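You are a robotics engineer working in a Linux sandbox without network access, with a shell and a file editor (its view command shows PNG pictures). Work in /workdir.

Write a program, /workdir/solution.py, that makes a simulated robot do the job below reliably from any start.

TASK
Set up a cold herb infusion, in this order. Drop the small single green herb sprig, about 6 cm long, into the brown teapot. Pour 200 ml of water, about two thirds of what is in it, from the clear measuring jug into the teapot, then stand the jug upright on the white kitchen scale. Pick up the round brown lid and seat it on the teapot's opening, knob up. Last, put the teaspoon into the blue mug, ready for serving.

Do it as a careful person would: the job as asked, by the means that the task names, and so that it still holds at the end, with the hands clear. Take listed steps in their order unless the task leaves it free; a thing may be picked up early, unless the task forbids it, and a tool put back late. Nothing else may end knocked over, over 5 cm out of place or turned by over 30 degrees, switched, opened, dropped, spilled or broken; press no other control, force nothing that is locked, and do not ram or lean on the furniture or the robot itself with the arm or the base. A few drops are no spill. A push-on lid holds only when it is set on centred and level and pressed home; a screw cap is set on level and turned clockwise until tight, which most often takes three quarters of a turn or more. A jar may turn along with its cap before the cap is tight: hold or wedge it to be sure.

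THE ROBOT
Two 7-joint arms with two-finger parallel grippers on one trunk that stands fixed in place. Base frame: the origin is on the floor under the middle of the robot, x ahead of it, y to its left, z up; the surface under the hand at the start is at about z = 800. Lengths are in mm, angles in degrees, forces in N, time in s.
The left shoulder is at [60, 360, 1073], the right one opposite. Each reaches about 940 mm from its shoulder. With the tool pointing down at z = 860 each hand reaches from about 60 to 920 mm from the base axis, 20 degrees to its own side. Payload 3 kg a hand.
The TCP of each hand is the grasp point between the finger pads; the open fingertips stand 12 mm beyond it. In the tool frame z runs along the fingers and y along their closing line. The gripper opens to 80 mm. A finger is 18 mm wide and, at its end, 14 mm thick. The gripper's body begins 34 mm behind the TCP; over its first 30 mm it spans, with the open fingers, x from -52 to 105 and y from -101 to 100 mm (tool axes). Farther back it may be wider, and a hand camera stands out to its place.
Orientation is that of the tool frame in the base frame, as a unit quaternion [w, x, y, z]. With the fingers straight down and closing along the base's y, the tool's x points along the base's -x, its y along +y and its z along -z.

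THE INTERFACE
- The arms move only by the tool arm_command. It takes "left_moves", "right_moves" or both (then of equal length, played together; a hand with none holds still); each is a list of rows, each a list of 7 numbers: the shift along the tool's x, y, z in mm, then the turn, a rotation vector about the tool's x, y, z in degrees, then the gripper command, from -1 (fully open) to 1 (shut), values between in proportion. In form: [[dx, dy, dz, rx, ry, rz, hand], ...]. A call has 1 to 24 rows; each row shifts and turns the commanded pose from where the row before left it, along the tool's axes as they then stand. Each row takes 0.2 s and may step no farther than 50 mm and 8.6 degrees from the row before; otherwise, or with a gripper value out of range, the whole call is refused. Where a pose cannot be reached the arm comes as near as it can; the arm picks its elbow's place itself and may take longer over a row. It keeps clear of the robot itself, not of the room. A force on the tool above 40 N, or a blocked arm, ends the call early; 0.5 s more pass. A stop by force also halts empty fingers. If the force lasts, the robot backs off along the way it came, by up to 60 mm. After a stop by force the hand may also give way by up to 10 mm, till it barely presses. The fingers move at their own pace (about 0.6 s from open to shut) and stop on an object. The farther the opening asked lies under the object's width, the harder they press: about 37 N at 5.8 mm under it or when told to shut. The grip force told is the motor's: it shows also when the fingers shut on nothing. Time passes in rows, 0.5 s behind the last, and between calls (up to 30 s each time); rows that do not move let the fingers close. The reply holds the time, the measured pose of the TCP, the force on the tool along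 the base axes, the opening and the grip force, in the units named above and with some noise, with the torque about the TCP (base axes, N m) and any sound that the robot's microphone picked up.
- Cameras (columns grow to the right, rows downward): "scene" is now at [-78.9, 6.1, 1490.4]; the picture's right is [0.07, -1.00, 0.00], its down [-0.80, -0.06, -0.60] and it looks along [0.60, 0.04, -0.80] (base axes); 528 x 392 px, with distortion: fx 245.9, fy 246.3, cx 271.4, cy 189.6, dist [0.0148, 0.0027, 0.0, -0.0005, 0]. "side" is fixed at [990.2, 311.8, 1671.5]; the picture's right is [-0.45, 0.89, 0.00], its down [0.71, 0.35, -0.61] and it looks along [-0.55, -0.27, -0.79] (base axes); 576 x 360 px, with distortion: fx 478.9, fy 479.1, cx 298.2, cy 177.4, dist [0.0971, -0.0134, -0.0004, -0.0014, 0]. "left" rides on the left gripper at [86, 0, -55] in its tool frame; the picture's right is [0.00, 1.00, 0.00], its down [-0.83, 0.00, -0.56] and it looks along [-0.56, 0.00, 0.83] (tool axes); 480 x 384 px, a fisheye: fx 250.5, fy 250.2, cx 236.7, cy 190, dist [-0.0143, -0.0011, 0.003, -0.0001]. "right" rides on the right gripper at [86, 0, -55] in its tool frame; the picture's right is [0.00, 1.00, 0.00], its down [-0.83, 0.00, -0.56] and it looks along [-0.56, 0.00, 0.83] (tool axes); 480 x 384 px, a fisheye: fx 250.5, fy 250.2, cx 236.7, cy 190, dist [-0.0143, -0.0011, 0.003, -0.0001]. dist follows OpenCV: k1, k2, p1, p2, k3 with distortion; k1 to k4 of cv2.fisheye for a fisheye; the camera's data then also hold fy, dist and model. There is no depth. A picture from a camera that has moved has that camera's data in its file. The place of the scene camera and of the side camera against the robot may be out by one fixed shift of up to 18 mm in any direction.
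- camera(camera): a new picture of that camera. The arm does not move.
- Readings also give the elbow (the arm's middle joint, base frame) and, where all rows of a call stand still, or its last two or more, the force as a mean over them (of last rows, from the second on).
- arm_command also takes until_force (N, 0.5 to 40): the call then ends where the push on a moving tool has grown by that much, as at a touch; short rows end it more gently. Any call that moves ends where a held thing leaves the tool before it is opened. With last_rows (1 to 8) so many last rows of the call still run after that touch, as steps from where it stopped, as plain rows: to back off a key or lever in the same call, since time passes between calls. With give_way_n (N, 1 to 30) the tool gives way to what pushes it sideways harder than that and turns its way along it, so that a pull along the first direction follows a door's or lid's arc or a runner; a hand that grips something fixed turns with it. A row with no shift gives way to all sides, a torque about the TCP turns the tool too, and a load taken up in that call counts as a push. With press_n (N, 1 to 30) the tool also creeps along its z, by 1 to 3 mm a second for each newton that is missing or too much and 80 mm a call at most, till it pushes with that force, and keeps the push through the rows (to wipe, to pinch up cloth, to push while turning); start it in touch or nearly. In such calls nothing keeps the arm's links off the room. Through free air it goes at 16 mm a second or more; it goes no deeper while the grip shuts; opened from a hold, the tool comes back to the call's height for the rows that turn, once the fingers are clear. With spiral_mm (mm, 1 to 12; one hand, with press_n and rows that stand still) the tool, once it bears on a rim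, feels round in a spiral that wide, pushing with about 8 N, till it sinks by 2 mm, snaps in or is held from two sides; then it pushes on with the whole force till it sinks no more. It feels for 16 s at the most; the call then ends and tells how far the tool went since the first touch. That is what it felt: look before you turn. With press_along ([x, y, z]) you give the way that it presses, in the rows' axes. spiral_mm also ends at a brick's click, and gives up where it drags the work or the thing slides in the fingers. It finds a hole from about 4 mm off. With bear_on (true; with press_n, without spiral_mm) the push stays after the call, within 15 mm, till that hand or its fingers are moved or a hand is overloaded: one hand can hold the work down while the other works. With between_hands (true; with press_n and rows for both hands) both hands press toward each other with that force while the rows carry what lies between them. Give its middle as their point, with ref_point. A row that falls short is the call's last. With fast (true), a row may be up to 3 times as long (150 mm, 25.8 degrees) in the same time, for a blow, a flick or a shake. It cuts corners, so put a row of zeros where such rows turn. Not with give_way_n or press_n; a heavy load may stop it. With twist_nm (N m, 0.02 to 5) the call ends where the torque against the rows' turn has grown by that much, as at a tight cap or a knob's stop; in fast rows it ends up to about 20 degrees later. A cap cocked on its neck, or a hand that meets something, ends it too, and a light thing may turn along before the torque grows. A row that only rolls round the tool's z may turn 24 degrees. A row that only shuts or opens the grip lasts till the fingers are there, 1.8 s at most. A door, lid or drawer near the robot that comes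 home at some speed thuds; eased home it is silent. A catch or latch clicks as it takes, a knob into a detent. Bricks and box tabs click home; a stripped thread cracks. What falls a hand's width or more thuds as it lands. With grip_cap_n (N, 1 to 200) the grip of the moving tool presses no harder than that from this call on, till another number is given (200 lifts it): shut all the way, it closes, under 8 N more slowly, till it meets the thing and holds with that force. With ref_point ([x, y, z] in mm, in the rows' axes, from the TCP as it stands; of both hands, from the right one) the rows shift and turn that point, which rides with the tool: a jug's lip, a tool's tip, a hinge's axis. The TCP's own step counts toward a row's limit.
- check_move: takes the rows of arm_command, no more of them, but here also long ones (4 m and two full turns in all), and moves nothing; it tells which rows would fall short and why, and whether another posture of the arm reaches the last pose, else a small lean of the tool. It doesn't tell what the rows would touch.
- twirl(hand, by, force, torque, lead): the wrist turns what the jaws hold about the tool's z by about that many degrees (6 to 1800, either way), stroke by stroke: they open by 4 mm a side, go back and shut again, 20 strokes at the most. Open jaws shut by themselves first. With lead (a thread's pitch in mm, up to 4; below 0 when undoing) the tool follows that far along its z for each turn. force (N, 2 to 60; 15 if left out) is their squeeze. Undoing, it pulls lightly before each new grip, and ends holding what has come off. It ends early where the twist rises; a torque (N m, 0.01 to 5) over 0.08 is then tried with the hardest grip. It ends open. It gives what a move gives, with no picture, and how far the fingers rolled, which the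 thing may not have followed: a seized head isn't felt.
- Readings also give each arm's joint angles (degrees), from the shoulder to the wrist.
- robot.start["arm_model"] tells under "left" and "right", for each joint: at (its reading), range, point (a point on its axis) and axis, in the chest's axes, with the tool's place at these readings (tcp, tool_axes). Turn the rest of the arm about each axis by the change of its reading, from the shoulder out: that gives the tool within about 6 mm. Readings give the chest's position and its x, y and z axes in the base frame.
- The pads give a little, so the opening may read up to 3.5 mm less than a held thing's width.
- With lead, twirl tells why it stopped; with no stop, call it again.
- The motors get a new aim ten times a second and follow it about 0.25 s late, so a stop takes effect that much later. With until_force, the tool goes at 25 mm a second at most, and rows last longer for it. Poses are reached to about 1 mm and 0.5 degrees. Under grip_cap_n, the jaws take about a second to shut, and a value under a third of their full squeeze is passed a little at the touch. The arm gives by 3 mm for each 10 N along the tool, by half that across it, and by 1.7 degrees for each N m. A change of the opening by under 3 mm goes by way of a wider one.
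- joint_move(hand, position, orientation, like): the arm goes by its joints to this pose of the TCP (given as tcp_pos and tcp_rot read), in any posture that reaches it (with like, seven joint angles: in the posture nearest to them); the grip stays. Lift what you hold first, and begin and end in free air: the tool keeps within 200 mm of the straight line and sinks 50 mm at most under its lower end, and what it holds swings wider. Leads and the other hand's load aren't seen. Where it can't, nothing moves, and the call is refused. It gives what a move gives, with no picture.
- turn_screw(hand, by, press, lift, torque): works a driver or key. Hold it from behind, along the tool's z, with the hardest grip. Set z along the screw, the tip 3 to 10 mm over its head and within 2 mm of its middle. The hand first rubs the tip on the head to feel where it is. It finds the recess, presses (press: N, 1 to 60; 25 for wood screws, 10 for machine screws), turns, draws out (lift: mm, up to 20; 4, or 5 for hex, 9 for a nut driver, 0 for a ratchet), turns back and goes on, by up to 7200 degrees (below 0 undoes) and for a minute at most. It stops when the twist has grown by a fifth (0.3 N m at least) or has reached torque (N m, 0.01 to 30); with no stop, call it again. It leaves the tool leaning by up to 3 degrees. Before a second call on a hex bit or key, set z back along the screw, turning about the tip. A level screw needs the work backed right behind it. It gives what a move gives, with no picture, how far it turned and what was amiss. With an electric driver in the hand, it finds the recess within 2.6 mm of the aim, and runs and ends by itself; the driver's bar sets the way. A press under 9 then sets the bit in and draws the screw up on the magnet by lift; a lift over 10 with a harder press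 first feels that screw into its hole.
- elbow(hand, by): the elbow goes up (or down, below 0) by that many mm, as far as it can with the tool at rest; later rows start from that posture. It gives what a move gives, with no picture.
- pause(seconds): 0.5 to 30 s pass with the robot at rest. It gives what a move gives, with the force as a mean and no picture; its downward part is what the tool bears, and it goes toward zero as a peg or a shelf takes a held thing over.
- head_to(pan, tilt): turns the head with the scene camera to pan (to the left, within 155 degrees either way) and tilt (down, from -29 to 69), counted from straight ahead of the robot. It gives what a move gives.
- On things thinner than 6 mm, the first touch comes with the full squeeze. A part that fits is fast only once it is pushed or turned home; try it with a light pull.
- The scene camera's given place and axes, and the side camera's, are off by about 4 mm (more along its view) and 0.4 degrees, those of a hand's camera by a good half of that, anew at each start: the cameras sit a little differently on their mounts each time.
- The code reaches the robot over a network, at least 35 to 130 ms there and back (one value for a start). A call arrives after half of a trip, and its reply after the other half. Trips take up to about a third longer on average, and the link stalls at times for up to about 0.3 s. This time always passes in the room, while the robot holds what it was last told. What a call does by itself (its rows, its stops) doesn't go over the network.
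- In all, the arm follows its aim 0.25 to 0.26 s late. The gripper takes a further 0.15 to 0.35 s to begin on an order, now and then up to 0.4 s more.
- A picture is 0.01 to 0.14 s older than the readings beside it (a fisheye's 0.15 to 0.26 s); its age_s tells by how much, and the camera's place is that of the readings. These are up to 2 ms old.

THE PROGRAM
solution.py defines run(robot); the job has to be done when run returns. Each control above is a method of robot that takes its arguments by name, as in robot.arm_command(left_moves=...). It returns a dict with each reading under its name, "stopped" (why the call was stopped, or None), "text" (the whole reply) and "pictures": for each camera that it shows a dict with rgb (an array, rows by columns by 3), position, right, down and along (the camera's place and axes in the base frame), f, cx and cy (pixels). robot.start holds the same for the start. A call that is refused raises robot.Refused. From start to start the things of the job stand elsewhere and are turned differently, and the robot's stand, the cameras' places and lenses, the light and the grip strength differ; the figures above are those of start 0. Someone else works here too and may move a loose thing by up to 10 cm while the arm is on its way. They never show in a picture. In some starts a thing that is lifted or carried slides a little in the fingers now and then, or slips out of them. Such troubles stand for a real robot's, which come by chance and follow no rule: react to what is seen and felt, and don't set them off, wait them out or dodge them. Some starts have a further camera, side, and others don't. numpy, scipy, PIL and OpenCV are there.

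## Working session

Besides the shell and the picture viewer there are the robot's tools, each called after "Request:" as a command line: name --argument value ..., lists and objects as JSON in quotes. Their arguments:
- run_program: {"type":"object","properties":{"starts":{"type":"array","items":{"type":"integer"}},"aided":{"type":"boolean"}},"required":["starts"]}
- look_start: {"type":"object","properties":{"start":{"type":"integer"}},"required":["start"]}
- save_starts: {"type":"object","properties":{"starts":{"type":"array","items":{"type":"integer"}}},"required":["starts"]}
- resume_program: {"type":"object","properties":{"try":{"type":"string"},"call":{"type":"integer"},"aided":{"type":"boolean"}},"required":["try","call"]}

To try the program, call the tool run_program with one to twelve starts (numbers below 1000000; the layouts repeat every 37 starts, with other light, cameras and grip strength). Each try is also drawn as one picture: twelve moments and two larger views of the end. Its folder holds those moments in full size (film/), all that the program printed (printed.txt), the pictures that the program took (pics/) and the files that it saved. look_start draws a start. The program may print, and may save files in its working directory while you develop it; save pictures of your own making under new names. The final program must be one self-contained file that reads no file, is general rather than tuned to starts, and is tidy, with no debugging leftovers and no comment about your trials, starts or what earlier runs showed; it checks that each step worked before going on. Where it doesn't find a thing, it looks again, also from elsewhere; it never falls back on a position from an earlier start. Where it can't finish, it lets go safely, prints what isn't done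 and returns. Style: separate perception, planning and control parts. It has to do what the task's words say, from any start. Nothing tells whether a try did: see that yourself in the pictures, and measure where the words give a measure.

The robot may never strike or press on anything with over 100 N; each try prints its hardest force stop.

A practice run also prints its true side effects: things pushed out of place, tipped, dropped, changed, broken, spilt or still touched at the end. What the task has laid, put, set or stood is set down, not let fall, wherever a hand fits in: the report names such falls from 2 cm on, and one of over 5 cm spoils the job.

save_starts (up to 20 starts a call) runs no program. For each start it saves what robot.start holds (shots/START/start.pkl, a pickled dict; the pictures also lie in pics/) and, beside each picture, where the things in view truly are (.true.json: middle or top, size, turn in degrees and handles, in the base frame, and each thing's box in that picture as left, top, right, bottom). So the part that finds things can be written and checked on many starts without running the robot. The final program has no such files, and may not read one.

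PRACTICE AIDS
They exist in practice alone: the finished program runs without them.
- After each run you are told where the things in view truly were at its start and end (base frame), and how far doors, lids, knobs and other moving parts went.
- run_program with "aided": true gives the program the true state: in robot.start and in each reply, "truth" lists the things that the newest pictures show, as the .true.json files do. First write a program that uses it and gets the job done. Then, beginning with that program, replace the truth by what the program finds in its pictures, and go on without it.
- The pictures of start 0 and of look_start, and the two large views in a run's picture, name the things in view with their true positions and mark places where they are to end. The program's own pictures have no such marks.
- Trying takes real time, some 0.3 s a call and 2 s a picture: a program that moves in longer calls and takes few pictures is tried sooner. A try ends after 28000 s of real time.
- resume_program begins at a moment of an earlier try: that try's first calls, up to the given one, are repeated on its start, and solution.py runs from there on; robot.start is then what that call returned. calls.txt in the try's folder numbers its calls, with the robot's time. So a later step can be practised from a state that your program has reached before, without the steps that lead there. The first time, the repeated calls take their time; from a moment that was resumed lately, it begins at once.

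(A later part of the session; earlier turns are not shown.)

View /tmp/ends039.png

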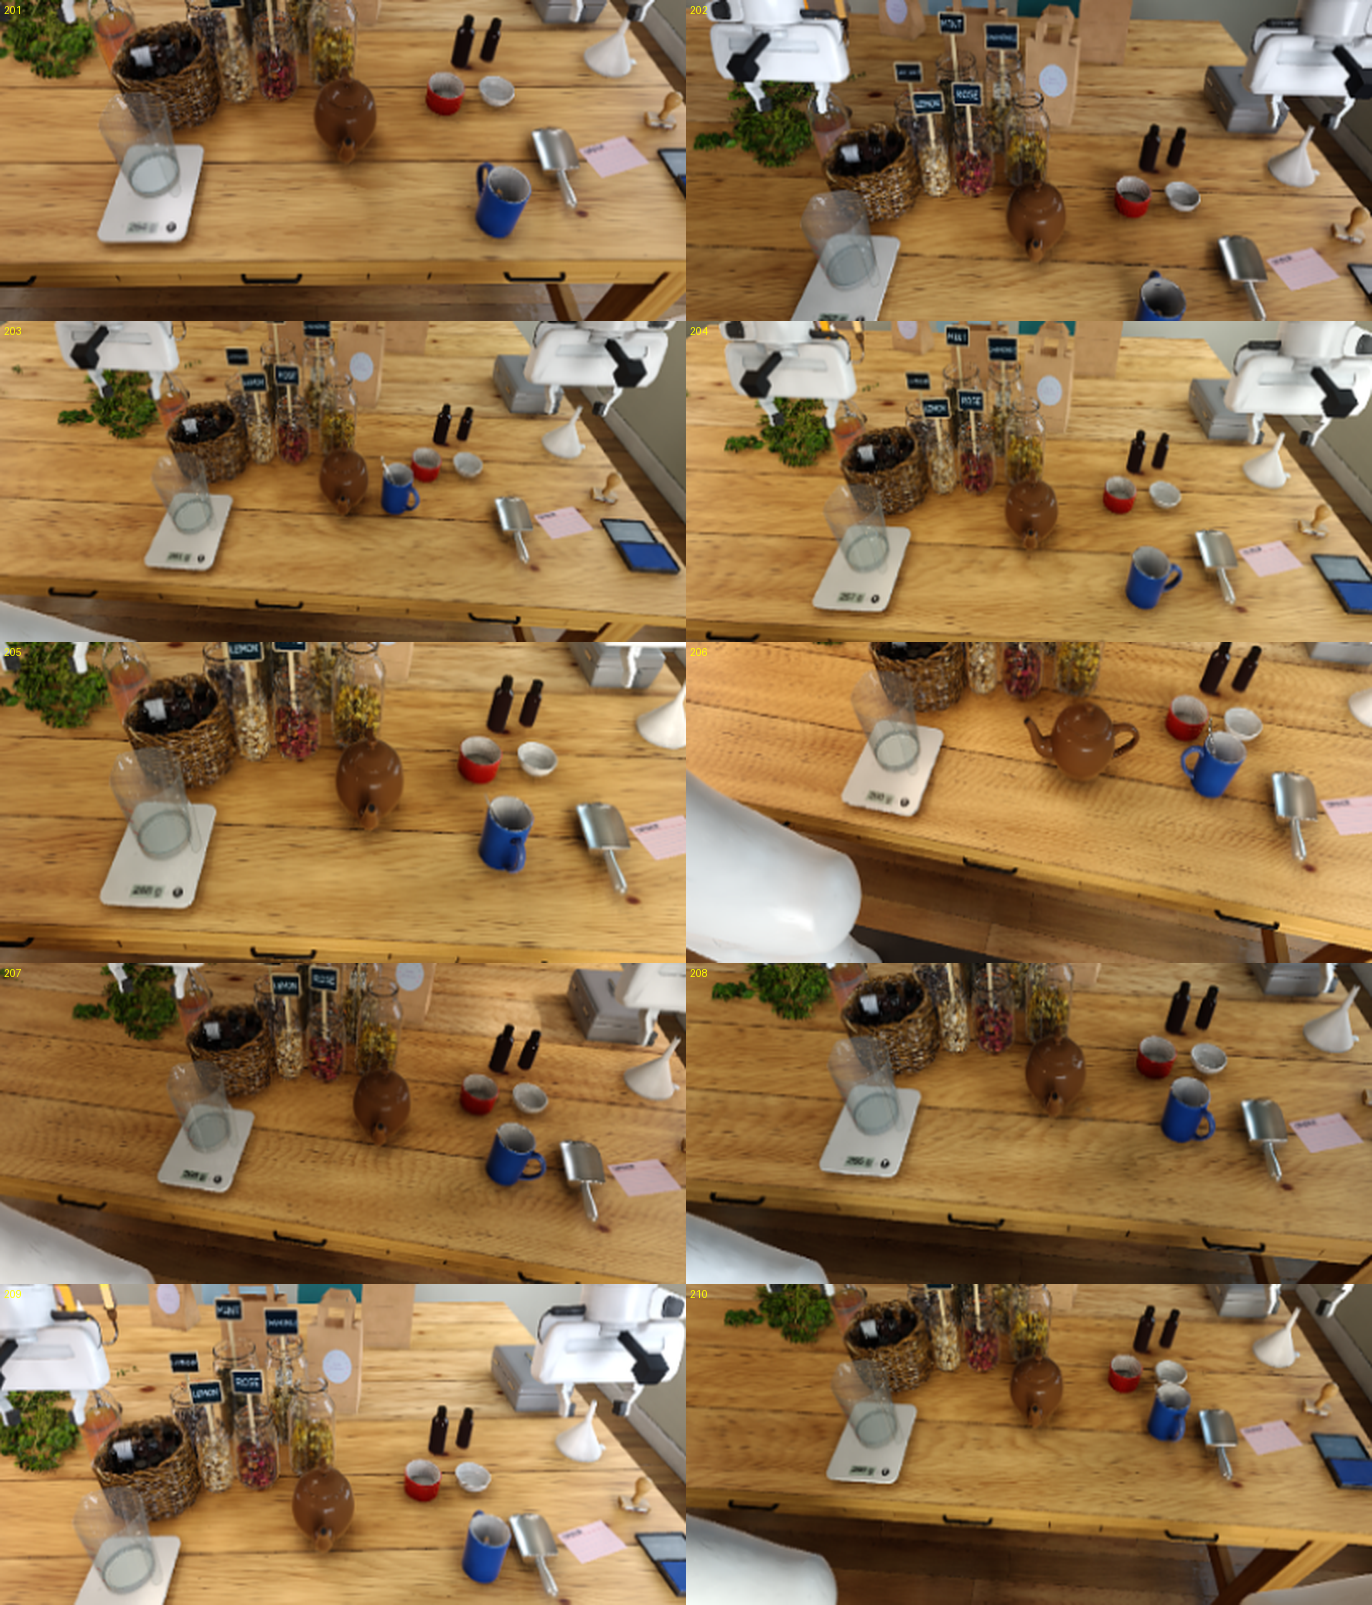

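```bash
cd /workdir; sed -n 900,1380p solution.py
```

```text
    paths = np.array([from_above(pose) for pose, _ in options])
    penalties = np.array([penalty for _, penalty in options])
    grasps = []
    for arm in arms:
        rating = rate(arm, paths, obstacles, opening)
        stretch = np.linalg.norm(paths[:, -1, :3] - arm.chain.points[0], axis=1)
        turning = np.abs(paths[:, -1, 3] - arm.aim[3])
        merits = merit(rating, good_clearance) - penalties - turning / 3000 - stretch / 5000
        k = best_of(range(len(paths)), merits, rating)
        if k is not None:
            grasps.append(Grasp(arm, paths[k, -1], opening, merits[k], rating.clearance[k]))
    return max(grasps, key=lambda grasp: grasp.merit, default=None)


def plan_sprig_grasp(arms, obstacles, sprig):
    """Best upright and square to the stem. Leaning fingertips are low only at one corner and may climb onto
    a leaf, and fingers that shut nearly along the stem may flick it away: these are for tight places."""
    grasps = []
    for skews, opening in (((-15, 0, 15), 54), ((-75, -60, -45, -30, 30, 45, 60, 75, 90), 76)):
        options = [(low_grip(sprig.point((0, 0, 0)), pitch, spin, 0 if pitch else TIP_GAP),
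                    (skew / 70) ** 2 + (abs(skew) > 45) + 0.7 * (pitch != 0) + (pitch / 120) ** 2)
                   for skew, pitch in product(skews, range(-45, 46, 15)) for spin in spins_like(sprig.yaw + skew, 180)]
        grasps.append(best_grasp(arms, obstacles, options, opening))
    return max(filter(None, grasps), key=lambda grasp: grasp.merit, default=None)


def plan_lid_grasp(arms, obstacles, lid):
    place = lid.point((0, 0, LID_HEIGHT - 2))
    return best_grasp(arms, obstacles, [(make_pose(place, spin), 0) for spin in range(-210, 211, 15)], opening=44)


def free_spots(obstacles, spots, bonus=0.0):
    """The spots, put on the table and sorted by how much bare and free room is round them."""
    spots = spots * (1, 1, 0) + TABLE_Z * Z
    room, bare = obstacles.distance(spots + 5 * Z), obstacles.clutter.bare_radius(spots)
    appeal = np.minimum(room, 150) + 3 * np.minimum(bare, 70) + bonus
    usable = (room > JUG_FOOT + 8) & (spots[:, 0] > obstacles.clutter.table_edge + 80)
    return spots[usable][np.argsort(-appeal[usable])]


def spots_aside(arm, obstacles, thing, keep_away=False):
    """Free spots on the arm's side of the table, best near the thing or best well away from it."""
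    edge, side = obstacles.clutter.table_edge, np.sign(arm.home[1])
    spots = grid_points(edge + np.arange(100, 301, 25), side * np.arange(-75, 451, 25), (TABLE_Z,))
    apart = np.linalg.norm(spots - thing.point((0, 0, 0)), axis=1)
    return free_spots(obstacles, spots, 3 * np.minimum(apart, 200) * keep_away - 0.15 * apart)


# ---- The jug -------------------------------------------------------------------------
# The left hand pinches the jug's wall, far above the water. To lift the jug and pour, the right hand also
# clamps the top of the handle from the side; either grip can bear the jug alone. One hand by itself lifts
# the jug no higher than its way needs.
# A stance is a vector of 5: the middle of the jug's foot, its yaw, which is not wrapped, and its tilt.

CARRY_Z = TABLE_Z + POT_HEIGHT + 35     # height of the jug's foot on its way to the teapot
WRIST_ROOM = 120.0
LIFTS = (12.0, 32.0, 55.0, CARRY_Z - TABLE_Z)
FLOW = -heading(-14.0)                  # in the jug's axes; off the spout by enough to lift the camera clear
TILT_AXIS = np.cross(Z, FLOW)
LIP_BEHIND = 10.0                       # the lip stays this far behind the middle of the mouth,
POUR_TILTS = (0.0, 20.0, 40.0, 55.0, 65.0, 76.0)
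LIP_ABOVE = (177.0, 132.0, 78.0, 42.0, 29.0, 22.0)          # and this high over it at those tilts

# What stays in a tipped jug depends only on the tilt. With 200 of its 300 ml gone, the jug weighs 260 g.
FINAL_TILT, FINAL_WEIGHT, GRAMS_PER_DEGREE, WEIGHT_TOLERANCE = 73.9, 260, 13.0, 15


def standing(jug):
    return np.array([jug.x, jug.y, jug.z, jug.yaw, 0.0])


def raised(stance, z):
    return np.r_[stance[:2], z, stance[3:]]


def with_room(obstacles, stances):
    """Those of the stances at which the standing jug touches nothing."""
    return [stance for stance in stances if obstacles.distance(Thing(*stance[[0, 1, 3, 2]]).point(JUG_BODY)).min() > 8]


def on_scale(scale, yaw):
    return np.r_[scale.point(PAN_MIDDLE), yaw, 0.0]


def pouring(pot, yaw, tilt):
    """The jug tipped by tilt with its lip over the teapot's mouth."""
    lip = pot.point((0, 0, POT_HEIGHT + np.interp(tilt, POUR_TILTS, LIP_ABOVE)))
    return np.r_[lip - turn(Z, yaw) @ (LIP_BEHIND * FLOW + turn(TILT_AXIS, tilt) @ JUG_LIP), yaw, tilt]


def short_of_pouring(pot, yaw):
    """Here the left camera sees the teapot's mouth past the jug's glass."""
    offset = 65 * heading(POUR_PINCH.spin) + 2.2 * POUR_PINCH.place * (1, 1, 0)
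    return np.r_[np.array([pot.x, pot.y, CARRY_Z]) + turn(Z, yaw) @ offset, yaw, 0.0]


def pouring_way(start, pot, yaw):
    return np.array([start, raised(start, CARRY_Z), short_of_pouring(pot, yaw),
                     *(pouring(pot, yaw, tilt) for tilt in POUR_TILTS)])


class JugHold(namedtuple("JugHold", "place axes spin opening entry")):
    """A hold of the jug, with the hand's spin at a yaw of 0, and the opening and the distance with which the
    fingers slide in."""

    def poses(self, stances):
        """The tool's poses for stances (..., 5)."""
        flat = np.reshape(stances, (-1, 5))
        tilts, which = np.unique(flat[:, 4], return_inverse=True)
        poses = np.array([held_pose(0, turn(TILT_AXIS, tilt), self, self.spin) for tilt in tilts])[which]
        poses[:, :3] = flat[:, :3] + Rotation.from_euler("z", flat[:, 3:4], degrees=True).apply(poses[:, :3])
        poses[:, 3] += flat[:, 3]
        return poses.reshape(*np.shape(stances)[:-1], 7)

    def approach(self, stance):
        """The way to the standing jug: down at a distance from the other arm's wrist, and in along the fingers."""
        grasp = self.poses(stance)
        away = backed_off(grasp, WRIST_ROOM)
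        return [at_height(away, TRAVEL_Z + 90), at_height(away, TRAVEL_Z), backed_off(grasp, self.entry), grasp]

    def as_taken(self, pose, stance):
        """The hold that a hand at this pose really has of the standing jug."""
        back = turn(Z, -stance[3])
        return self._replace(place=back @ (pose[:3] - stance[:3]), axes=back @ tool_axes(pose))


def wall_pinch(azimuth, spin):
    """A pinch of the wall at an azimuth from the handle; the spin is square to that."""
    axes = turn(heading(azimuth + 90), JUG_WALL_SLOPE) @ turn(Z, spin) @ DOWN
    return JugHold(55.6 * heading(azimuth) + 114 * Z, axes, spin, 34.0, 55.0)


POUR_PINCH = wall_pinch(-80, 10)
HANDLE_CLAMP = JugHold(np.array([72.0, -1.0, 134.5]), np.column_stack([heading(-14), Z, heading(-104)]),
                       spin=166, opening=26.0, entry=36.0)

Route = namedtuple("Route", "hold stances")         # how one hand takes the jug from the first stance to the last
Pour = namedtuple("Pour", "start yaw margin clearance")


def plan_pours(arms, obstacles, starts, pot):
    """The ways in which both hands can pour from any of the stances, the best first."""
    options = list(product(starts, np.arange(-152, -119, 8)))
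    if not options:
        return []
    ways = np.array([pouring_way(start, pot, yaw) for start, yaw in options])
    ratings = []
    for arm, hold in zip(arms, (POUR_PINCH, HANDLE_CLAMP)):
        paths = np.concatenate([[hold.approach(start)[:-1] for start, _ in options], hold.poses(ways)], 1)
        ratings.append(rate_with_load(arm, paths, obstacles, hold.opening, [hold] * len(paths), JUG_BODY,
                                      slice(4, None)))
    margins, rooms = np.minimum(*ratings)
    # Two arms on one jug have to keep well away from their limits.
    merits = sum(merit(rating, 22) for rating in ratings) + np.minimum(margins, 12) / 4
    return [Pour(*options[k], margins[k], rooms[k]) for k in np.argsort(-merits) if rooms[k] > 0]


def pouring_places(arms, obstacles, pot):
    """Free places for the jug, with its handle towards the robot, from which both hands can pour."""
    spots = free_spots(obstacles, grid_points(pot.x + np.arange(-220, -69, 30), pot.y + np.arange(155, 276, 30), (0,)))
    starts = with_room(obstacles, [np.r_[spot, yaw, 0.0] for spot in spots[:20] for yaw in (-182, -172, -162)])
    return list({tuple(pour.start): pour.start for pour in plan_pours(arms, obstacles, starts, pot)}.values())


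def one_hand_ways(start, goal, lift):
    """The stances of the upright jug from start to goal, if it turns on the way and if it turns at the end."""
    first, last = (raised(stance, max(start[2], goal[2]) + lift) for stance in (start, goal))
    return [np.vstack([start, np.linspace(first, between, 4), np.linspace(between, last, 4)[1:], goal])
            for between in (last, np.r_[last[:3], first[3:]])]


def best_route(arm, obstacles, options):
    """The best route for options (hold, start, goal, penalty). A higher one has to be much freer to be better."""
    best, best_merit = None, -np.inf
    for rank, lift in enumerate(LIFTS):
        if not options or best_merit > 2 - 0.5 * rank:
            break
        routes, penalties = zip(*[(Route(hold, stances), penalty + abs(goal[3] - start[3]) / 2500)
                                  for hold, start, goal, penalty in options
                                  for stances in one_hand_ways(start, goal, lift)])
        paths = [np.vstack([[arm.aim] * 3 if arm.load else hold.approach(stances[0])[:-1], hold.poses(stances)])
                 for hold, stances in routes]
        rating = rate_with_load(arm, paths, obstacles, POUR_PINCH.opening, [hold for hold, _ in routes], JUG_BODY,
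                                slice(4, -1))
        merits = merit(rating, 36) - penalties - 0.5 * rank
        k = best_of(range(len(routes)), merits, rating)
        if k is not None and merits[k] > best_merit:
            best, best_merit = routes[k], merits[k]
    return best


def plan_jug_shift(arm, obstacles, jug, goals):
    """A pinch and a route to one of the goals, which come in the order of preference."""
    holds = [wall_pinch(azimuth, azimuth + side) for azimuth in (-110, -80, -50, 50, 80, 110) for side in (90, -90)]
    return best_route(arm, obstacles, [
        (hold, standing(jug._replace(yaw=spin - hold.spin)), np.r_[goal[:3], end - hold.spin, 0.0], 0.04 * rank)
        for (rank, goal), hold in product(enumerate(goals[:5]), holds)
        for spin in spins_like(jug.yaw + hold.spin) for end in spins_like(goal[3] + hold.spin)
        if abs(end - spin) < 270])


def plan_jug_stand(arm, obstacles, hold, start, scale):
    """A route that stands the held jug on the scale, best with its handle off the display."""
    return best_route(arm, obstacles, [(hold, start, on_scale(scale, yaw), 0.1 * (abs(wrap(yaw - scale.yaw)) > 135))
                                       for yaw in start[3] + np.arange(-120, 121, 20)])


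# ---- The spoon -----------------------------------------------------------------------

SPOON_OPENING = 26.0
SPOON_WAIST = -18.0     # here the handle arches high enough off the table for a firm grip
SPOON_BODY = np.vstack([SPOON_PROFILE * (1, side, 1) for side in (1, -1)])


def spoon_grip(spoon, along, pitch, spin):
    """Tool pose with the fingertips astride the spoon, along mm from its middle. With a positive pitch
    the fingers point towards the bowl."""
    gap = np.clip(np.interp(along - 5, *SPOON_PROFILE[:, ::2].T) - 4, -1, TIP_GAP)
    return low_grip(spoon.point((along, 0, 0)), -pitch * np.sign(heading(spin) @ heading(spoon.yaw)), spin, gap)


def plan_serving_grasp(arms, obstacles, spoon):
    """A slanted grasp of the handle, from which the spoon can be stood in the mug."""
    slants = ((14, 180), (22, 180), (30, 180), (36, 180), (14, 0), (20, 0))
    options = [(spoon_grip(spoon, SPOON_WAIST, pitch, spin), abs(pitch - 30) / 50)
               for pitch, facing in slants for spin in spins_like(spoon.yaw + facing)]
    return best_grasp(arms, obstacles, options, SPOON_OPENING, good_clearance=18)


def plan_shifting_grasp(arms, obstacles, spoon):
    """Any grasp that lifts the spoon out of a tight place."""
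    places = {SPOON_WAIST: 0.0, -35: 0.15, -55: 0.4, 0: 0.3, 46: 0.4}       # with how much less sure they hold
    options = [(spoon_grip(spoon, along, pitch, spin), places[along] + (skew / 35) ** 2 + (pitch / 100) ** 2)
               for along, pitch, skew in product(places, range(-45, 46, 15), range(-30, 31, 15))
               for spin in spins_like(spoon.yaw + skew, 180)]
    return best_grasp(arms, obstacles, options, opening=38, good_clearance=16)


def plan_spoon_rest(arm, obstacles, hold):
    """Pose that sets the held spoon down on a free part of the table, turned so that the best grasp has room."""
    paths = []
    for spot, yaw in product(spots_aside(arm, obstacles, Thing(*arm.aim[:2]))[:16], range(0, 360, 30)):
        rest = held_pose(spot, turn(Z, yaw), hold, arm.aim[3])
        high = at_height(rest, arm.aim[2])
        regrasp = spoon_grip(Thing(*spot[:2], yaw), SPOON_WAIST, 30, rest[3] + wrap(yaw + 180 - rest[3]))
        paths.append([arm.aim, high, rest, high, *from_above(regrasp)])
    rating = rate_with_load(arm, paths, obstacles, 44, [hold] * len(paths), SPOON_BODY, slice(0, 3))
    return best_of([path[2] for path in paths], merit(rating, 80), rating)


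def spoon_path(mug, azimuth, lean, hold, near_spin):
    """Tool poses that bring the spoon's tip down over the middle of the mug's mouth and slide it to the floor,
    with the handle leaning towards azimuth."""
    axes = turn(Z, azimuth + 180) @ turn(Y, 90 - lean)
    aside = (MUG_HEIGHT / 2 * np.tan(np.radians(lean)) - 2) * heading(azimuth)
    tips = mug.point(grid_points((0,), (0,), (MUG_HEIGHT + 55, MUG_HEIGHT + 12, MUG_FLOOR + 4)))
    tips[-1] -= aside
    return [held_pose(tip - SPOON_TIP * axes[:, 0], axes, hold, near_spin) for tip in tips]


def plan_spoon_stand(arm, obstacles, mug, hold):
    """The best of the paths that lower the held spoon into the mug."""
    paths, penalties = [], []
    for azimuth, lean in product(range(0, 360, 15), (15, 22)):
        for spin in spins_like(spoon_path(mug, azimuth, lean, hold, 0)[0][3]):
            paths.append(spoon_path(mug, azimuth, lean, hold, spin))
            over_handle = abs(wrap(azimuth - mug.yaw)) < 40
            penalties.append(abs(spin - arm.aim[3]) / 2500 + (22 - lean) / 60 + 0.3 * over_handle)
    margin, clearance = rate(arm, paths, obstacles, SPOON_OPENING)
    # The fingers reach into the mug, but the rest of the hand has to stay clear of it.
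    over_mug = Obstacles({"mug": mug}, obstacles.clutter).clearance(np.array(paths), HAND_BODY)
    rating = Rating(margin, np.minimum(clearance, 2 * over_mug))
    return best_of(paths, merit(rating, 24) - penalties, rating)


# ======================================================================================
# Control
# ======================================================================================

# Places of the TCP for looking at the whole table: x, y to the arm's own side, and the tool's lean.
SURVEY_Z, STEREO_BASE = TABLE_Z + 360, 60.0
SURVEYS = (((490, 290, 16), (680, 170, 0)), ((470, 130, 16), (660, 340, 8)))
HOME, PARKING = (500, 420, 16), (430, 640, 16)
ATTEMPTS = 8
GRIP_WIDTHS = {"sprig": (2, 50), "jug": (2, 7), "handle": (7, 14), "lid": (15, 23), "spoon": (1.2, 33)}
EMPTY_WIDTH = 0.8


class Setback(Exception):
    """A step did not go as planned, and may be tried again."""


class GiveUp(Exception):
    """The job cannot be finished."""


def required(plan, trouble):
    if plan is None:
        raise Setback(trouble)
    return plan


# What a hand holds, the pose and the width with which it took it up, and the opening that frees it.
Load = namedtuple("Load", "name rest width opening")


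def play(paths, **options):
    """Sends each arm's poses as rows that run together. Returns why the robot stopped early, or None."""
    arms = list(paths)
    paths = [np.vstack([arm.anchor, paths[arm]]) for arm in arms]
    for first in range(0, len(paths[0]) - 1, 24):
        parts = {arm: path[first:first + 25] for arm, path in zip(arms, paths)}
        moves = {arm.side + "_moves": arm.rows(part) for arm, part in parts.items()}
        reading = arms[0].robot.arm_command(**moves, **options)
        stopped = reading["stopped"]
        for arm, part in parts.items():
            arm.reading, arm.aim = reading, part[len(part) // 2]
            arm.highest = max(arm.highest, part[:, 2].max())
            stopped = stopped or arm.falls_short(part[-1])
        if stopped:
            for arm in arms:
                arm.aim = arm.anchor = arm.measured()
            return stopped
    for arm, path in zip(arms, paths):
        arm.aim = arm.anchor = path[-1]
    return None


class Arm:
    """One arm with its gripper and camera. aim is the pose that it was last told to take, and anchor the
    best guess at the robot's own commanded pose, from which the next rows count."""

    def __init__(self, robot, side):
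        self.robot, self.side = robot, side
        self.reading = start = robot.start
        self.chain = Chain(start["arm_model"][side], np.array(start["chest position"]), np.array(start["chest axes"]))
        self.aim = np.zeros(7)
        self.aim = self.anchor = self.measured()
        self.asked_opening = self.opening
        self.load, self.highest = None, TABLE_Z     # what the hand holds, and how high it has carried that
        self.home = self.high_pose(*HOME)
        self.home_joints = self.chain.follow(self.joints, subdivide(np.array([[self.aim, self.home]]), 30, 10))[2][0]

    @property
    def joints(self):
        return np.array(self.reading[self.side + "_joint angles"])

    @property
    def opening(self):
        return self.reading[self.side + "_grip_width"]

    def measured(self):
        w, x, y, z = self.reading[self.side + "_tcp_rot"]
        axes = Rotation.from_quat([x, y, z, w]).as_matrix()
        return make_pose(self.reading[self.side + "_tcp_pos"], spin_of(axes, self.aim[3]), axes)

    def high_pose(self, x, y, lean):
        return make_pose((x, y if self.side == "left" else -y, SURVEY_Z), 0, turn(Y, lean) @ DOWN)

    def rows(self, path):
        axes = tool_axes(path)
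        back = axes[:-1].swapaxes(1, 2)
        shifts = (back @ np.diff(path[:, :3], axis=0)[..., None])[..., 0]
        turns = Rotation.from_matrix(back @ axes[1:]).as_rotvec(degrees=True)
        grip = np.clip(1 - self.asked_opening / 40, -1, 1)
        return np.column_stack([shifts, turns, np.full(len(shifts), grip)]).tolist()

    def play(self, poses, **options):
        stopped = play({self: poses}, **options)
        self.anchor = (self.aim + self.measured()) / 2
        return stopped

    def falls_short(self, pose):
        """Says so if the arm is not at the pose, even after a moment to catch up."""
        for _ in range(3):
            if np.linalg.norm(self.measured()[:3] - pose[:3]) < 8:
                return None
            self.reading = self.robot.pause(seconds=0.5)
        return "it falls short of its pose"

    def path(self, keys, step, turn_step):
        return subdivide(np.array([self.anchor, *keys]), step, turn_step)

    def check_load(self):
        if self.load and self.opening < EMPTY_WIDTH:
            name, self.load = self.load.name, None
            raise Setback(f"the {name} is no longer in the hand")

    def move(self, *keys, step=40.0, turn_step=8.0, **options):
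        """Goes through the key poses, and checks that it got there with what it holds."""
        stopped = self.play(self.path(keys, step, turn_step), **options)
        self.check_load()
        if stopped:
            raise Setback(f"the {self.side} arm stopped ({stopped})")

    def lower(self, pose):
        """A slow move that gives up at any touch."""
        self.move(pose, step=5, until_force=6)

    def touch(self, pose, force=4.0, step=2.0):
        """Creeps towards the pose until the hand feels a touch. Tells whether it did."""
        stopped = self.play(self.path([pose], step, 2), until_force=force)
        self.check_load()
        return stopped is not None

    def preset(self, opening):
        """Lets the fingers go to this opening during the next move."""
        self.asked_opening = opening

    def grasp(self, name):
        """Shuts the fingers, and checks that they hold something of the right width."""
        rest, opening = self.aim, self.asked_opening
        self.preset(0)
        self.play([self.anchor] * 3)
        width, (least, most) = self.opening, GRIP_WIDTHS[name]
        if not least <= width <= most:
            self.release(opening)
            raise Setback(f"the fingers missed the {name}: they shut to {width} mm")
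        self.load, self.highest = Load(name, rest, width, opening), rest[2]

    def release(self, opening):
        self.load = None
        self.preset(opening)
        self.play([self.anchor] * 3)

    def set_down(self, rest):
        """Carries the load to where rest has it on the table, lowers it until it touches and lets go."""
        if np.hypot(*(self.aim - rest)[:2]) > 15:
            high = self.highest + 15        # it may hang lower in the fingers by now
            self.move(at_height(self.aim, high), at_height(rest, high), step=18, turn_step=5)
        self.move(at_height(rest, np.clip(self.aim[2], rest[2], rest[2] + 45)), step=18, turn_step=5)
        self.touch(rest, step=2.5)
        self.release(self.load.opening)

    def wait(self, seconds):
        self.reading = self.robot.pause(seconds=seconds)
        self.check_load()

    def rise(self, z=TRAVEL_Z, step=25.0):
        if self.aim[2] < z:
            self.move(at_height(self.aim, z), step=step)

    def withdraw(self):
        """Up out of the way. Fingers that lie level may be in the jug's handle, so they first back out."""
        if tool_axes(self.aim)[2, 2] > -0.5:
            free = shifted(self.aim, 4 * Z)
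            away = at_height(backed_off(free, WRIST_ROOM), max(free[2], TRAVEL_Z))
            self.play(self.path([free, backed_off(free, HANDLE_CLAMP.entry), away], 8, 8))
        for z, step in ((TRAVEL_Z, 15), (TRAVEL_Z + 115, 35)):
            if self.aim[2] < z:
                self.play(self.path([at_height(self.aim, z)], step, 8))
        if tool_axes(self.aim)[2, 2] > -0.5:
            self.play(self.path([self.home], 40, 8))

    def go_home(self):
        """Back to the first posture, which also clears any drift of the elbow."""
        if np.allclose(self.aim, self.home):
            return
        self.withdraw()
        self.preset(80)
        x, y, z, w = Rotation.from_matrix(tool_axes(self.home)).as_quat()
        try:
            self.reading = self.robot.joint_move(hand=self.side, position=self.home[:3].tolist(),
                                                 orientation=[w, x, y, z], like=self.home_joints.tolist())
            self.aim = self.anchor = self.home
            if self.reading["stopped"]:
                self.aim = self.anchor = self.measured()
        except self.robot.Refused:
            self.play(self.path([self.home], 40, 8))

    def park(self):
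        """Further out than home, so that the other arm has the whole table."""
        parking = self.high_pose(*PARKING)
        if not np.allclose(self.aim, parking):
            self.go_home()
            self.move(parking)

    def picture(self):
        """A picture is a little older than its readings, so the arm first comes to rest."""
        self.wait(0.5)
        return Picture(self.robot.camera(camera=self.side)["pictures"][self.side], self.measured(), self.opening)
```

```bash
cd /workdir; sed -n 1380,1860p solution.py
```

```text
        return Picture(self.robot.camera(camera=self.side)["pictures"][self.side], self.measured(), self.opening)


class BothHands:
    """The two hands that have taken hold of the standing jug. They move as one."""

    def __init__(self, left, right, stance):
        self.robot = left.robot
        self.holds = {left: POUR_PINCH.as_taken(left.measured(), stance),
                      right: HANDLE_CLAMP.as_taken(right.measured(), stance)}
        self.trail = [stance]       # the stances passed so far

    def play(self, stances, step, turn_step, **options):
        path = subdivide(np.array(stances), step, turn_step)
        paths = {arm: hold.poses(path) for arm, hold in self.holds.items()}
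        stopped = play(paths, **options)
        if not stopped:
            return path[-1], None
        misses = sum(np.linalg.norm(poses[:, :3] - arm.aim[:3], axis=1) for arm, poses in paths.items())
        return path[np.argmin(misses)], stopped

    def can_follow(self, way):
        """Asks the robot whether both arms get through the stances without meeting each other."""
        path = np.vstack([np.linspace(start, end, 4)[1:] for start, end in zip(way, way[1:])])
        moves = {arm.side + "_moves": arm.rows(np.vstack([arm.anchor, hold.poses(path)]))
                 for arm, hold in self.holds.items()}
        return not any("fall short" in key for key in self.robot.check_move(**moves))

    def check_grips(self):
        """A grip that has changed gets a moment to settle."""
        for arm in self.holds:
            if abs(arm.opening - arm.load.width) > 2:
                arm.wait(2)
            if abs(arm.opening - arm.load.width) > 2:
                raise Setback(f"the grip on the {arm.load.name} has changed")

    def move(self, stance, step=15.0, turn_step=3.0):
        reached, stopped = self.play([self.trail[-1], stance], step, turn_step)
        self.trail.append(reached)
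        if stopped:
            raise Setback(f"the arms stopped with the jug ({stopped})")
        self.check_grips()

    def put_back(self):
        """Back along the way that the jug came."""
        start = self.trail[0]
        above = raised(start, min(start[2] + 15, self.trail[-1][2]))
        stopped = self.play([*self.trail[:0:-1], above], 15, 3)[1]
        if stopped:
            raise Setback(f"the arms stopped on the way back ({stopped})")
        self.play([above, start], 2, 1, until_force=12)


class Job:
    """The steps of the job, each with a check of its result."""

    def __init__(self, robot):
        self.left, self.right = self.arms = Arm(robot, "left"), Arm(robot, "right")
        self.arm = self.left    # the one at work
        self.things = {}        # where each thing stands, or stood before it was picked up
        self.clutter = None
        self.placed = set()     # what has been let go of at its goal, and what it rests on
        self.attempt = 0        # how often the present step has failed
        self.final_tilt, self.poured = FINAL_TILT, False

    # ---- Looking ---------------------------------------------------------------------

    def survey(self, *needed):
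        """Finds the things and the clutter from above; looks from elsewhere if one is missing."""
        kept = {name: thing for name, thing in self.things.items() if name in self.placed}
        pictures = []
        for spots in SURVEYS:
            for arm in self.arms:
                arm.go_home()
            for arm in self.arms:
                for (x, y, lean), further in product(spots, (0, STEREO_BASE)):
                    arm.move(arm.high_pose(x + further, y, lean))
                    pictures.append(arm.picture())
                arm.move(arm.home)
            found = {name: locate(name, pictures[::2]) for name in BULK if name not in self.placed}
            self.things = {**kept, **{name: thing for name, thing in found.items() if thing}}
            missing = [name for name in needed if name not in self.things]
            if not missing:
                self.clutter = Clutter(pictures, self.things)
                return
        raise GiveUp("cannot find the " + " or the ".join(missing))

    def sight(self, name, picture):
        return required(locate(name, [picture], self.things[name]), f"the {name} is no longer where it was")

    def confirm(self, name, picture):
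        """Measures a thing once more, and checks that it has stayed in its place."""
        seen = self.sight(name, picture)
        moved, slant = seen.distance_to(self.things[name]), seen.distance_to(Thing(*picture.position[:2]))
        if moved > 10 + 0.05 * slant:       # a slanting view is less exact
            raise Setback(f"the {name} is {moved:.0f} mm from where it was")
        return seen

    def spin_for(self, arm, name, lookout, near, unlike=None):
        spin = plan_spin(arm, self.obstacles(), lambda spin: [lookout(self.things[name], spin)], near, unlike)
        return required(spin, f"there is no room to look at the {name}")

    def follow(self, arm, name, lookout, **pace):
        """Goes to the lookout pose for a thing and measures it, again if it was not where expected."""
        for _ in range(4):
            before = self.things[name]
            arm.move(lookout(before), **pace)
            self.things[name] = self.sight(name, arm.picture())
            if self.things[name].distance_to(before) < 12:
                return self.things[name]
        raise Setback(f"the {name} does not stay in one place")

    def inspect(self, arm, name, lookout, judge, near=None):
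        """Judges a result at a thing from a lookout, and from a second side if the first does not show it."""
        thing, spin = self.things[name], None
        arm.preset(70)
        for _ in range(2):
            spin = self.spin_for(arm, name, lookout, arm.aim[3] if near is None else near, unlike=spin)
            arm.move(lookout(thing, spin))
            picture = arm.picture()
            seen = thing if name in self.placed else locate(name, [picture], thing)
            verdict = seen and judge(picture, seen)
            if verdict:
                return verdict
        return False

    def obstacles(self, *without):
        return Obstacles(self.things, self.clutter, [*without, *(arm.load.name for arm in self.arms if arm.load)])

    def use(self, arm):
        self.arm = arm
        (self.right if arm is self.left else self.left).park()
        return arm

    # ---- Picking up and putting back -------------------------------------------------

    def pick(self, name, planner, arms):
        """Grasps a thing that lies on the table, looking again at each stage on the way to it."""
        def plan(candidates):
            grasp = required(planner(candidates, self.obstacles(name), self.things[name]),
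                             f"there is no room to grasp the {name}")
            grasp.arm.preset(grasp.opening)
            return grasp

        grasp = plan(arms)
        arm = self.use(grasp.arm)
        spin = plan_spin(arm, self.obstacles(name), near=grasp.pose[3],
                         path=lambda spin: [table_lookout(self.things[name], spin), *from_above(grasp.pose)])
        required(spin, f"there is no room to look at the {name}")
        planned_for = self.follow(arm, name, lambda thing: table_lookout(thing, spin))
        pose = plan([arm]).pose
        arm.move(*from_above(pose)[:-1])
        arm.lower(shifted(pose, 60 * Z))
        thing = self.confirm(name, arm.picture())
        pose = shifted(pose, thing.point((0, 0, 0)) - planned_for.point((0, 0, 0)))
        arm.lower(shifted(pose, 20 * Z))
        if arm.touch(shifted(pose, 4 * Z), force=3, step=1) or arm.touch(pose, force=3, step=0.5):
            arm.move(shifted(arm.aim, 0.6 * Z))
        arm.grasp(name)
        back, pose = turn(Z, -planned_for.yaw), arm.measured()
        return arm, Hold(back @ (pose[:3] - thing.point((0, 0, 0))), back @ tool_axes(pose))

    def recover(self):
        """Puts back what the hands hold and takes them out of the way."""
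        if self.left.load and self.right.load:      # the jug needs only one of them for that
            self.right.release(self.right.load.opening)
        for arm in sorted((self.right, self.left), key=lambda arm: arm.load is not None):
            for where_it_was in (True, False):
                try:
                    if arm.load:
                        arm.set_down(arm.load.rest if where_it_was else at_height(arm.aim, arm.load.rest[2]))
                except Setback as why:
                    print(f"While putting a thing back: {why}.")
            if arm.load:
                arm.release(arm.load.opening)
            arm.go_home()

    def over_pot(self, arm, low_z, beyond):
        """Carries what the hand holds to the teapot and measures its mouth. Returns the hand's spin."""
        pot = self.things["teapot"]
        arm.rise(TRAVEL_Z + 15)
        spin = plan_spin(arm, self.obstacles("teapot"), near=arm.aim[3], path=lambda spin: [
            pot_lookout(pot, spin, beyond), *(make_pose((pot.x, pot.y, z), spin) for z in (TRAVEL_Z, low_z))])
        required(spin, "the teapot is out of reach")
        self.follow(arm, "teapot", lambda pot: pot_lookout(pot, spin, beyond), step=18)
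        return spin

    # ---- The sprig -------------------------------------------------------------------

    def jug_blocks_sprig(self):
        """Whether the full jug leaves no grasp of the sprig, or only a poor one that keeps failing."""
        def best_merit(*without):
            grasp = plan_sprig_grasp(self.arms, self.obstacles("sprig", *without), self.things["sprig"])
            return grasp.merit if grasp else -np.inf

        crowded = best_merit()
        return (crowded == -np.inf or self.attempt >= 3) and best_merit("jug") > crowded + 0.5

    def drop_sprig(self):
        self.survey("sprig", "teapot")
        if self.jug_blocks_sprig():
            self.measure_jug()
            obstacles = self.obstacles("jug")
            spots = spots_aside(self.left, obstacles, self.things["sprig"], keep_away=True)
            self.shift_jug(with_room(obstacles, [np.r_[spot, self.things["jug"].yaw, 0.0] for spot in spots]))
            self.survey("sprig", "teapot")
        arm, _ = self.pick("sprig", plan_sprig_grasp, self.arms)
        arm.move(shifted(arm.aim, 60 * Z), step=12)
        release_z = TABLE_Z + POT_HEIGHT - 2
        spin, pot = self.over_pot(arm, release_z, beyond=0), self.things["teapot"]
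        arm.move(make_pose((pot.x, pot.y, release_z + 40), spin), step=25)
        arm.lower(make_pose((pot.x, pot.y, release_z), spin))
        arm.release(40)
        self.placed.add("sprig")
        arm.move(shifted(arm.aim, 35 * Z), step=12)
        arm.rise()

    def sprig_is_done(self):
        if self.inspect(self.arm, "teapot", pot_lookout, sprig_is_in):
            self.placed.add("sprig")
        elif "sprig" in self.placed:
            # It was let go inside the mouth, so it can only be out of sight in there unless it shows elsewhere.
            self.placed.remove("sprig")
            self.survey("teapot")
            if "sprig" not in self.things:
                self.placed.add("sprig")
        if "sprig" in self.placed:
            self.things.pop("sprig", None)
        return "sprig" in self.placed

    # ---- The water -------------------------------------------------------------------

    def measure_jug(self):
        """Looking at the jug from two opposite sides cancels the camera's error."""
        arm, jug = self.use(self.left), self.things["jug"]
        spin = plan_spin(arm, self.obstacles(), near=-90, path=lambda spin: [
            jug_lookout(jug, spin + further) for further in (0, 60, 120, 180)])
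        required(spin, "there is no room to look at the jug")
        first = self.follow(arm, "jug", lambda jug: jug_lookout(jug, spin))
        arm.move(jug_lookout(first, spin + 180))
        second = self.confirm("jug", arm.picture())
        yaw = first.yaw + wrap(second.yaw - first.yaw) / 2
        self.things["jug"] = Thing((first.x + second.x) / 2, (first.y + second.y) / 2, yaw)

    def pinch_jug(self, hold, stance):
        arm = self.left
        *way, grasp = hold.approach(stance)
        arm.preset(hold.opening)
        arm.move(*way)
        if "jug" not in self.placed:
            self.confirm("jug", arm.picture())
        arm.move(grasp, step=4, until_force=4)
        arm.grasp("jug")

    def carry_jug(self, route):
        """Takes the pinched jug along the route, up to the point over its end. If the jug sinks in the
        fingers and catches on something, the hand stops before it pushes that away."""
        lifted, *way = route.hold.poses(route.stances[1:-1])
        self.left.move(lifted, step=12)
        self.left.move(*way, step=12, turn_step=5, until_force=3)

    def let_go_of_jug(self, route):
        """Lowers the jug onto what is under it, and draws the fingers out."""
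        arm, end = self.left, route.stances[-1]
        rest = route.hold.poses(end)
        arm.move(at_height(rest, min(arm.aim[2], rest[2] + 35)), step=12)
        if not arm.touch(shifted(rest, -6 * Z), step=2):
            raise Setback("the jug met nothing to stand on")
        arm.release(route.hold.opening)
        self.things["jug"] = Thing(*end[[0, 1, 3, 2]])
        arm.move(backed_off(arm.aim, route.hold.entry), step=15)
        arm.rise(TRAVEL_Z + 40)

    def shift_jug(self, goals):
        route = required(plan_jug_shift(self.left, self.obstacles("jug"), self.things["jug"], goals),
                         "there is no room to shift the jug")
        self.pinch_jug(route.hold, route.stances[0])
        self.carry_jug(route)
        self.let_go_of_jug(route)
        self.placed.discard("jug")

    def pours_from_here(self):
        jug = self.things["jug"]
        starts = [] if "jug" in self.placed else [standing(jug._replace(yaw=wrap(jug.yaw + 180) - 180))]
        return plan_pours(self.arms, self.obstacles("jug"), starts, self.things["teapot"])

    def make_ready_to_pour(self):
        """Shifts the jug to where both hands can take it, if need be. Returns the ways to pour from there."""
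        pours = self.pours_from_here()
        if pours and pours[0].margin >= 10 and pours[0].clearance >= 8 and self.attempt < 3:
            return pours
        places = pouring_places(self.arms, self.obstacles("jug"), self.things["teapot"])
        self.shift_jug(places[min(self.attempt, len(places) // 2):])        # another place after each failure
        self.measure_jug()
        return required(self.pours_from_here() or None, "there is no way to pour from where the jug stands")

    def clamp_handle(self, stance):
        """The gap in the handle is narrow. If the fingers touch its side, they try again a little aside."""
        arm = self.right
        *way, before, grasp = HANDLE_CLAMP.approach(stance)
        arm.preset(HANDLE_CLAMP.opening)
        arm.move(*way)
        arm.lower(before)
        for aside in (0, 2, -2, 4, -4):
            shift = aside * heading(stance[3])
            arm.move(shifted(before, shift), step=8)
            if not arm.touch(shifted(grasp, shift), force=3.5):
                return arm.grasp("handle")
            arm.move(shifted(before, shift), step=8)
        raise Setback("the fingers do not pass through the jug's handle")

    def pour(self, start, yaws):
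        """Lifts the jug with both hands, tips it in stages and puts it back."""
        hands, pot = BothHands(self.left, self.right, start), self.things["teapot"]
        yaw = required(next((yaw for yaw in yaws if hands.can_follow(pouring_way(start, pot, yaw))), None),
                       "the arms cannot take the jug to the teapot together")
        try:
            hands.move(raised(start, CARRY_Z), step=12)
            hands.move(short_of_pouring(pot, yaw))
            self.confirm("teapot", self.left.picture())
            for tilt in (0, 20, 40, 52):
                hands.move(pouring(pot, yaw, tilt))
            for tilt in (62, 68, self.final_tilt):      # gently while the water runs
                hands.move(pouring(pot, yaw, tilt), turn_step=0.5)
            self.left.wait(4)
            self.poured = True
        finally:
            hands.put_back()
        self.right.release(HANDLE_CLAMP.opening)
        self.right.park()

    def stand_jug(self, start):
        arm, scale = self.left, self.things["scale"]
        route = required(plan_jug_stand(arm, self.obstacles("scale"), POUR_PINCH, start, scale),
                         "there is no way to the scale")
        self.carry_jug(route)
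        self.confirm("scale", arm.picture())
        self.let_go_of_jug(route)

    def pour_water(self):
        self.survey("jug", "teapot", "scale")
        arm = self.use(self.left)
        for name, lookout in (("scale", table_lookout), ("teapot", pot_lookout)):
            if name not in self.placed:
                spin = self.spin_for(arm, name, lookout, near=0)
                self.follow(arm, name, lambda thing: lookout(thing, spin))
        arm.move(make_pose((*self.things["jug"][:2], TRAVEL_Z + 80), arm.aim[3]))
        if "jug" not in self.placed:
            self.measure_jug()
        if self.poured:
            scale = self.things["scale"]
            self.shift_jug([on_scale(scale, scale.yaw + further) for further in (0, 60, -60, 120, -120)])
        else:
            pours = self.make_ready_to_pour()
            start = pours[0].start
            self.pinch_jug(POUR_PINCH, start)
            self.clamp_handle(start)
            self.pour(start, [pour.yaw for pour in pours])
            self.stand_jug(start)
        self.placed |= {"jug", "scale"}

    def water_is_done(self):
        """The scale tells how much is left in the jug. If that is too much, the next pour goes steeper."""
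        if not (self.poured and "jug" in self.placed):
            return False
        weight = self.inspect(self.left, "scale", display_lookout, read_scale, near=self.things["scale"].yaw)
        if not weight:
            print("The jug was felt to stand on the scale, but the display cannot be read.")
            return True
        print(f"The scale shows {weight} g: about {200 + FINAL_WEIGHT - weight} ml have left the jug.")
        if weight > FINAL_WEIGHT + WEIGHT_TOLERANCE:
            # A new pinch may hold the jug a little differently, so the tilt is made up only in part.
            self.final_tilt += min(0.5 * (weight - FINAL_WEIGHT) / GRAMS_PER_DEGREE, 1.0)
            self.poured = False
        return self.poured

    # ---- The lid ---------------------------------------------------------------------

    def seat_lid(self):
        self.survey("lid", "teapot")
        arm, hold = self.pick("lid", plan_lid_grasp, self.arms)
        seat_z = TABLE_Z + LID_SEAT_HEIGHT + hold.place[2]
        arm.move(shifted(arm.aim, 60 * Z), step=12)
        # The same camera measures the lid in the hand and the mouth, so that its own error cancels.
        offset = (hold.place + lid_slip(arm.picture(), hold)) * (1, 1, 0) @ hold.axes
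        spin, pot = self.over_pot(arm, seat_z, beyond=52), self.things["teapot"]
        seat = make_pose(np.array([pot.x, pot.y, seat_z]) + turn(Z, spin) @ DOWN @ offset, spin)
        arm.move(shifted(seat, 30 * Z), step=25)
        if not arm.touch(shifted(seat, -8 * Z), force=6):
            raise Setback("the lid met no teapot")
        if arm.aim[2] > seat_z + 5:
            raise Setback(f"the lid stops {arm.aim[2] - seat_z:.0f} mm above its seat")
        arm.release(44)
        self.things["lid"] = pot._replace(z=TABLE_Z + LID_SEAT_HEIGHT)
        self.placed |= {"lid", "teapot"}
        arm.rise()

    def lid_is_done(self):
        if "lid" in self.placed and not self.inspect(self.arm, "teapot", pot_lookout, mouth_is_shut):
            self.placed -= {"lid", "teapot"}
        return "lid" in self.placed

    # ---- The spoon -------------------------------------------------------------------

    def take_spoon(self, planner):
        arm, hold = self.pick("spoon", planner, [self.right])
        arm.move(shifted(arm.aim, 130 * Z), step=15)
        arm.rise(TRAVEL_Z + 30)
        return Hold(hold.place * (1, 0, 1), hold.axes)      # the fingers have centred it

    def set_spoon_aside(self, hold):
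        """Sets the spoon down in a free place, where it can be grasped better."""
        rest = plan_spoon_rest(self.right, self.obstacles(), hold)
        self.right.set_down(required(rest, "there is no free place for the spoon"))

    def serve_spoon(self):
        arm = self.right
        self.survey("spoon", "mug")
        grasp = plan_serving_grasp([arm], self.obstacles("spoon"), self.things["spoon"])
        if grasp is None or grasp.clearance < 9:
            self.set_spoon_aside(self.take_spoon(plan_shifting_grasp))
            self.survey("spoon", "mug")
        hold = self.take_spoon(plan_serving_grasp)
        spin = self.spin_for(arm, "mug", mug_lookout, near=arm.aim[3])
        mug = self.follow(arm, "mug", lambda mug: mug_lookout(mug, spin), step=25)
        path = plan_spoon_stand(arm, self.obstacles("mug"), mug, hold)
        if path is None:
            self.set_spoon_aside(hold)
            raise Setback("the spoon could not go into the mug as it was held")
        high, entry, low = path
        arm.move(high, entry, step=20)
        if arm.touch(low, force=2.5, step=3) and arm.aim[2] > low[2] + 10:
            raise Setback(f"the spoon stops {arm.aim[2] - low[2]:.0f} mm above the mug's floor")
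        arm.release(15)
        self.placed.add("spoon")
        del self.things["spoon"]
        arm.move(shifted(arm.aim, 70 * Z), step=8)
        arm.rise(TRAVEL_Z + 40)

    def spoon_is_done(self):
        if "spoon" in self.placed and not self.inspect(self.right, "mug", rim_lookout, spoon_is_in):
            self.placed.remove("spoon")
        return "spoon" in self.placed

    # ---- The whole job ---------------------------------------------------------------

    def guarded(self, action):
        """The action's result, or None after a setback."""
        try:
            return action()
        except Setback as why:
            print(f"Setback: {why}.")
            self.recover()
            return None

    def accomplish(self, step, is_done):
        done = False
        for self.attempt in range(ATTEMPTS):
            if done is not None:        # if only the check was cut short, only the check is repeated
                self.guarded(step)
            done = self.guarded(is_done)
            if done:
                return
        raise GiveUp(f"{ATTEMPTS} attempts did not do it")


def run(robot):
    job = Job(robot)
    steps = [("the sprig into the teapot", job.drop_sprig, job.sprig_is_done),
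             ("200 ml of water into the teapot and the jug onto the scale", job.pour_water, job.water_is_done),
             ("the lid onto the teapot", job.seat_lid, job.lid_is_done),
             ("the teaspoon into the mug", job.serve_spoon, job.spoon_is_done)]
    try:
        while steps:
            job.accomplish(*steps[0][1:])
            steps.pop(0)
        print("All four steps are done.")
    except Exception as why:        # whatever stops the job, the hands still let go safely
        print(f"Stopping: {why}. Not done: " + "; ".join(step[0] for step in steps) + ".")
    job.recover()
```

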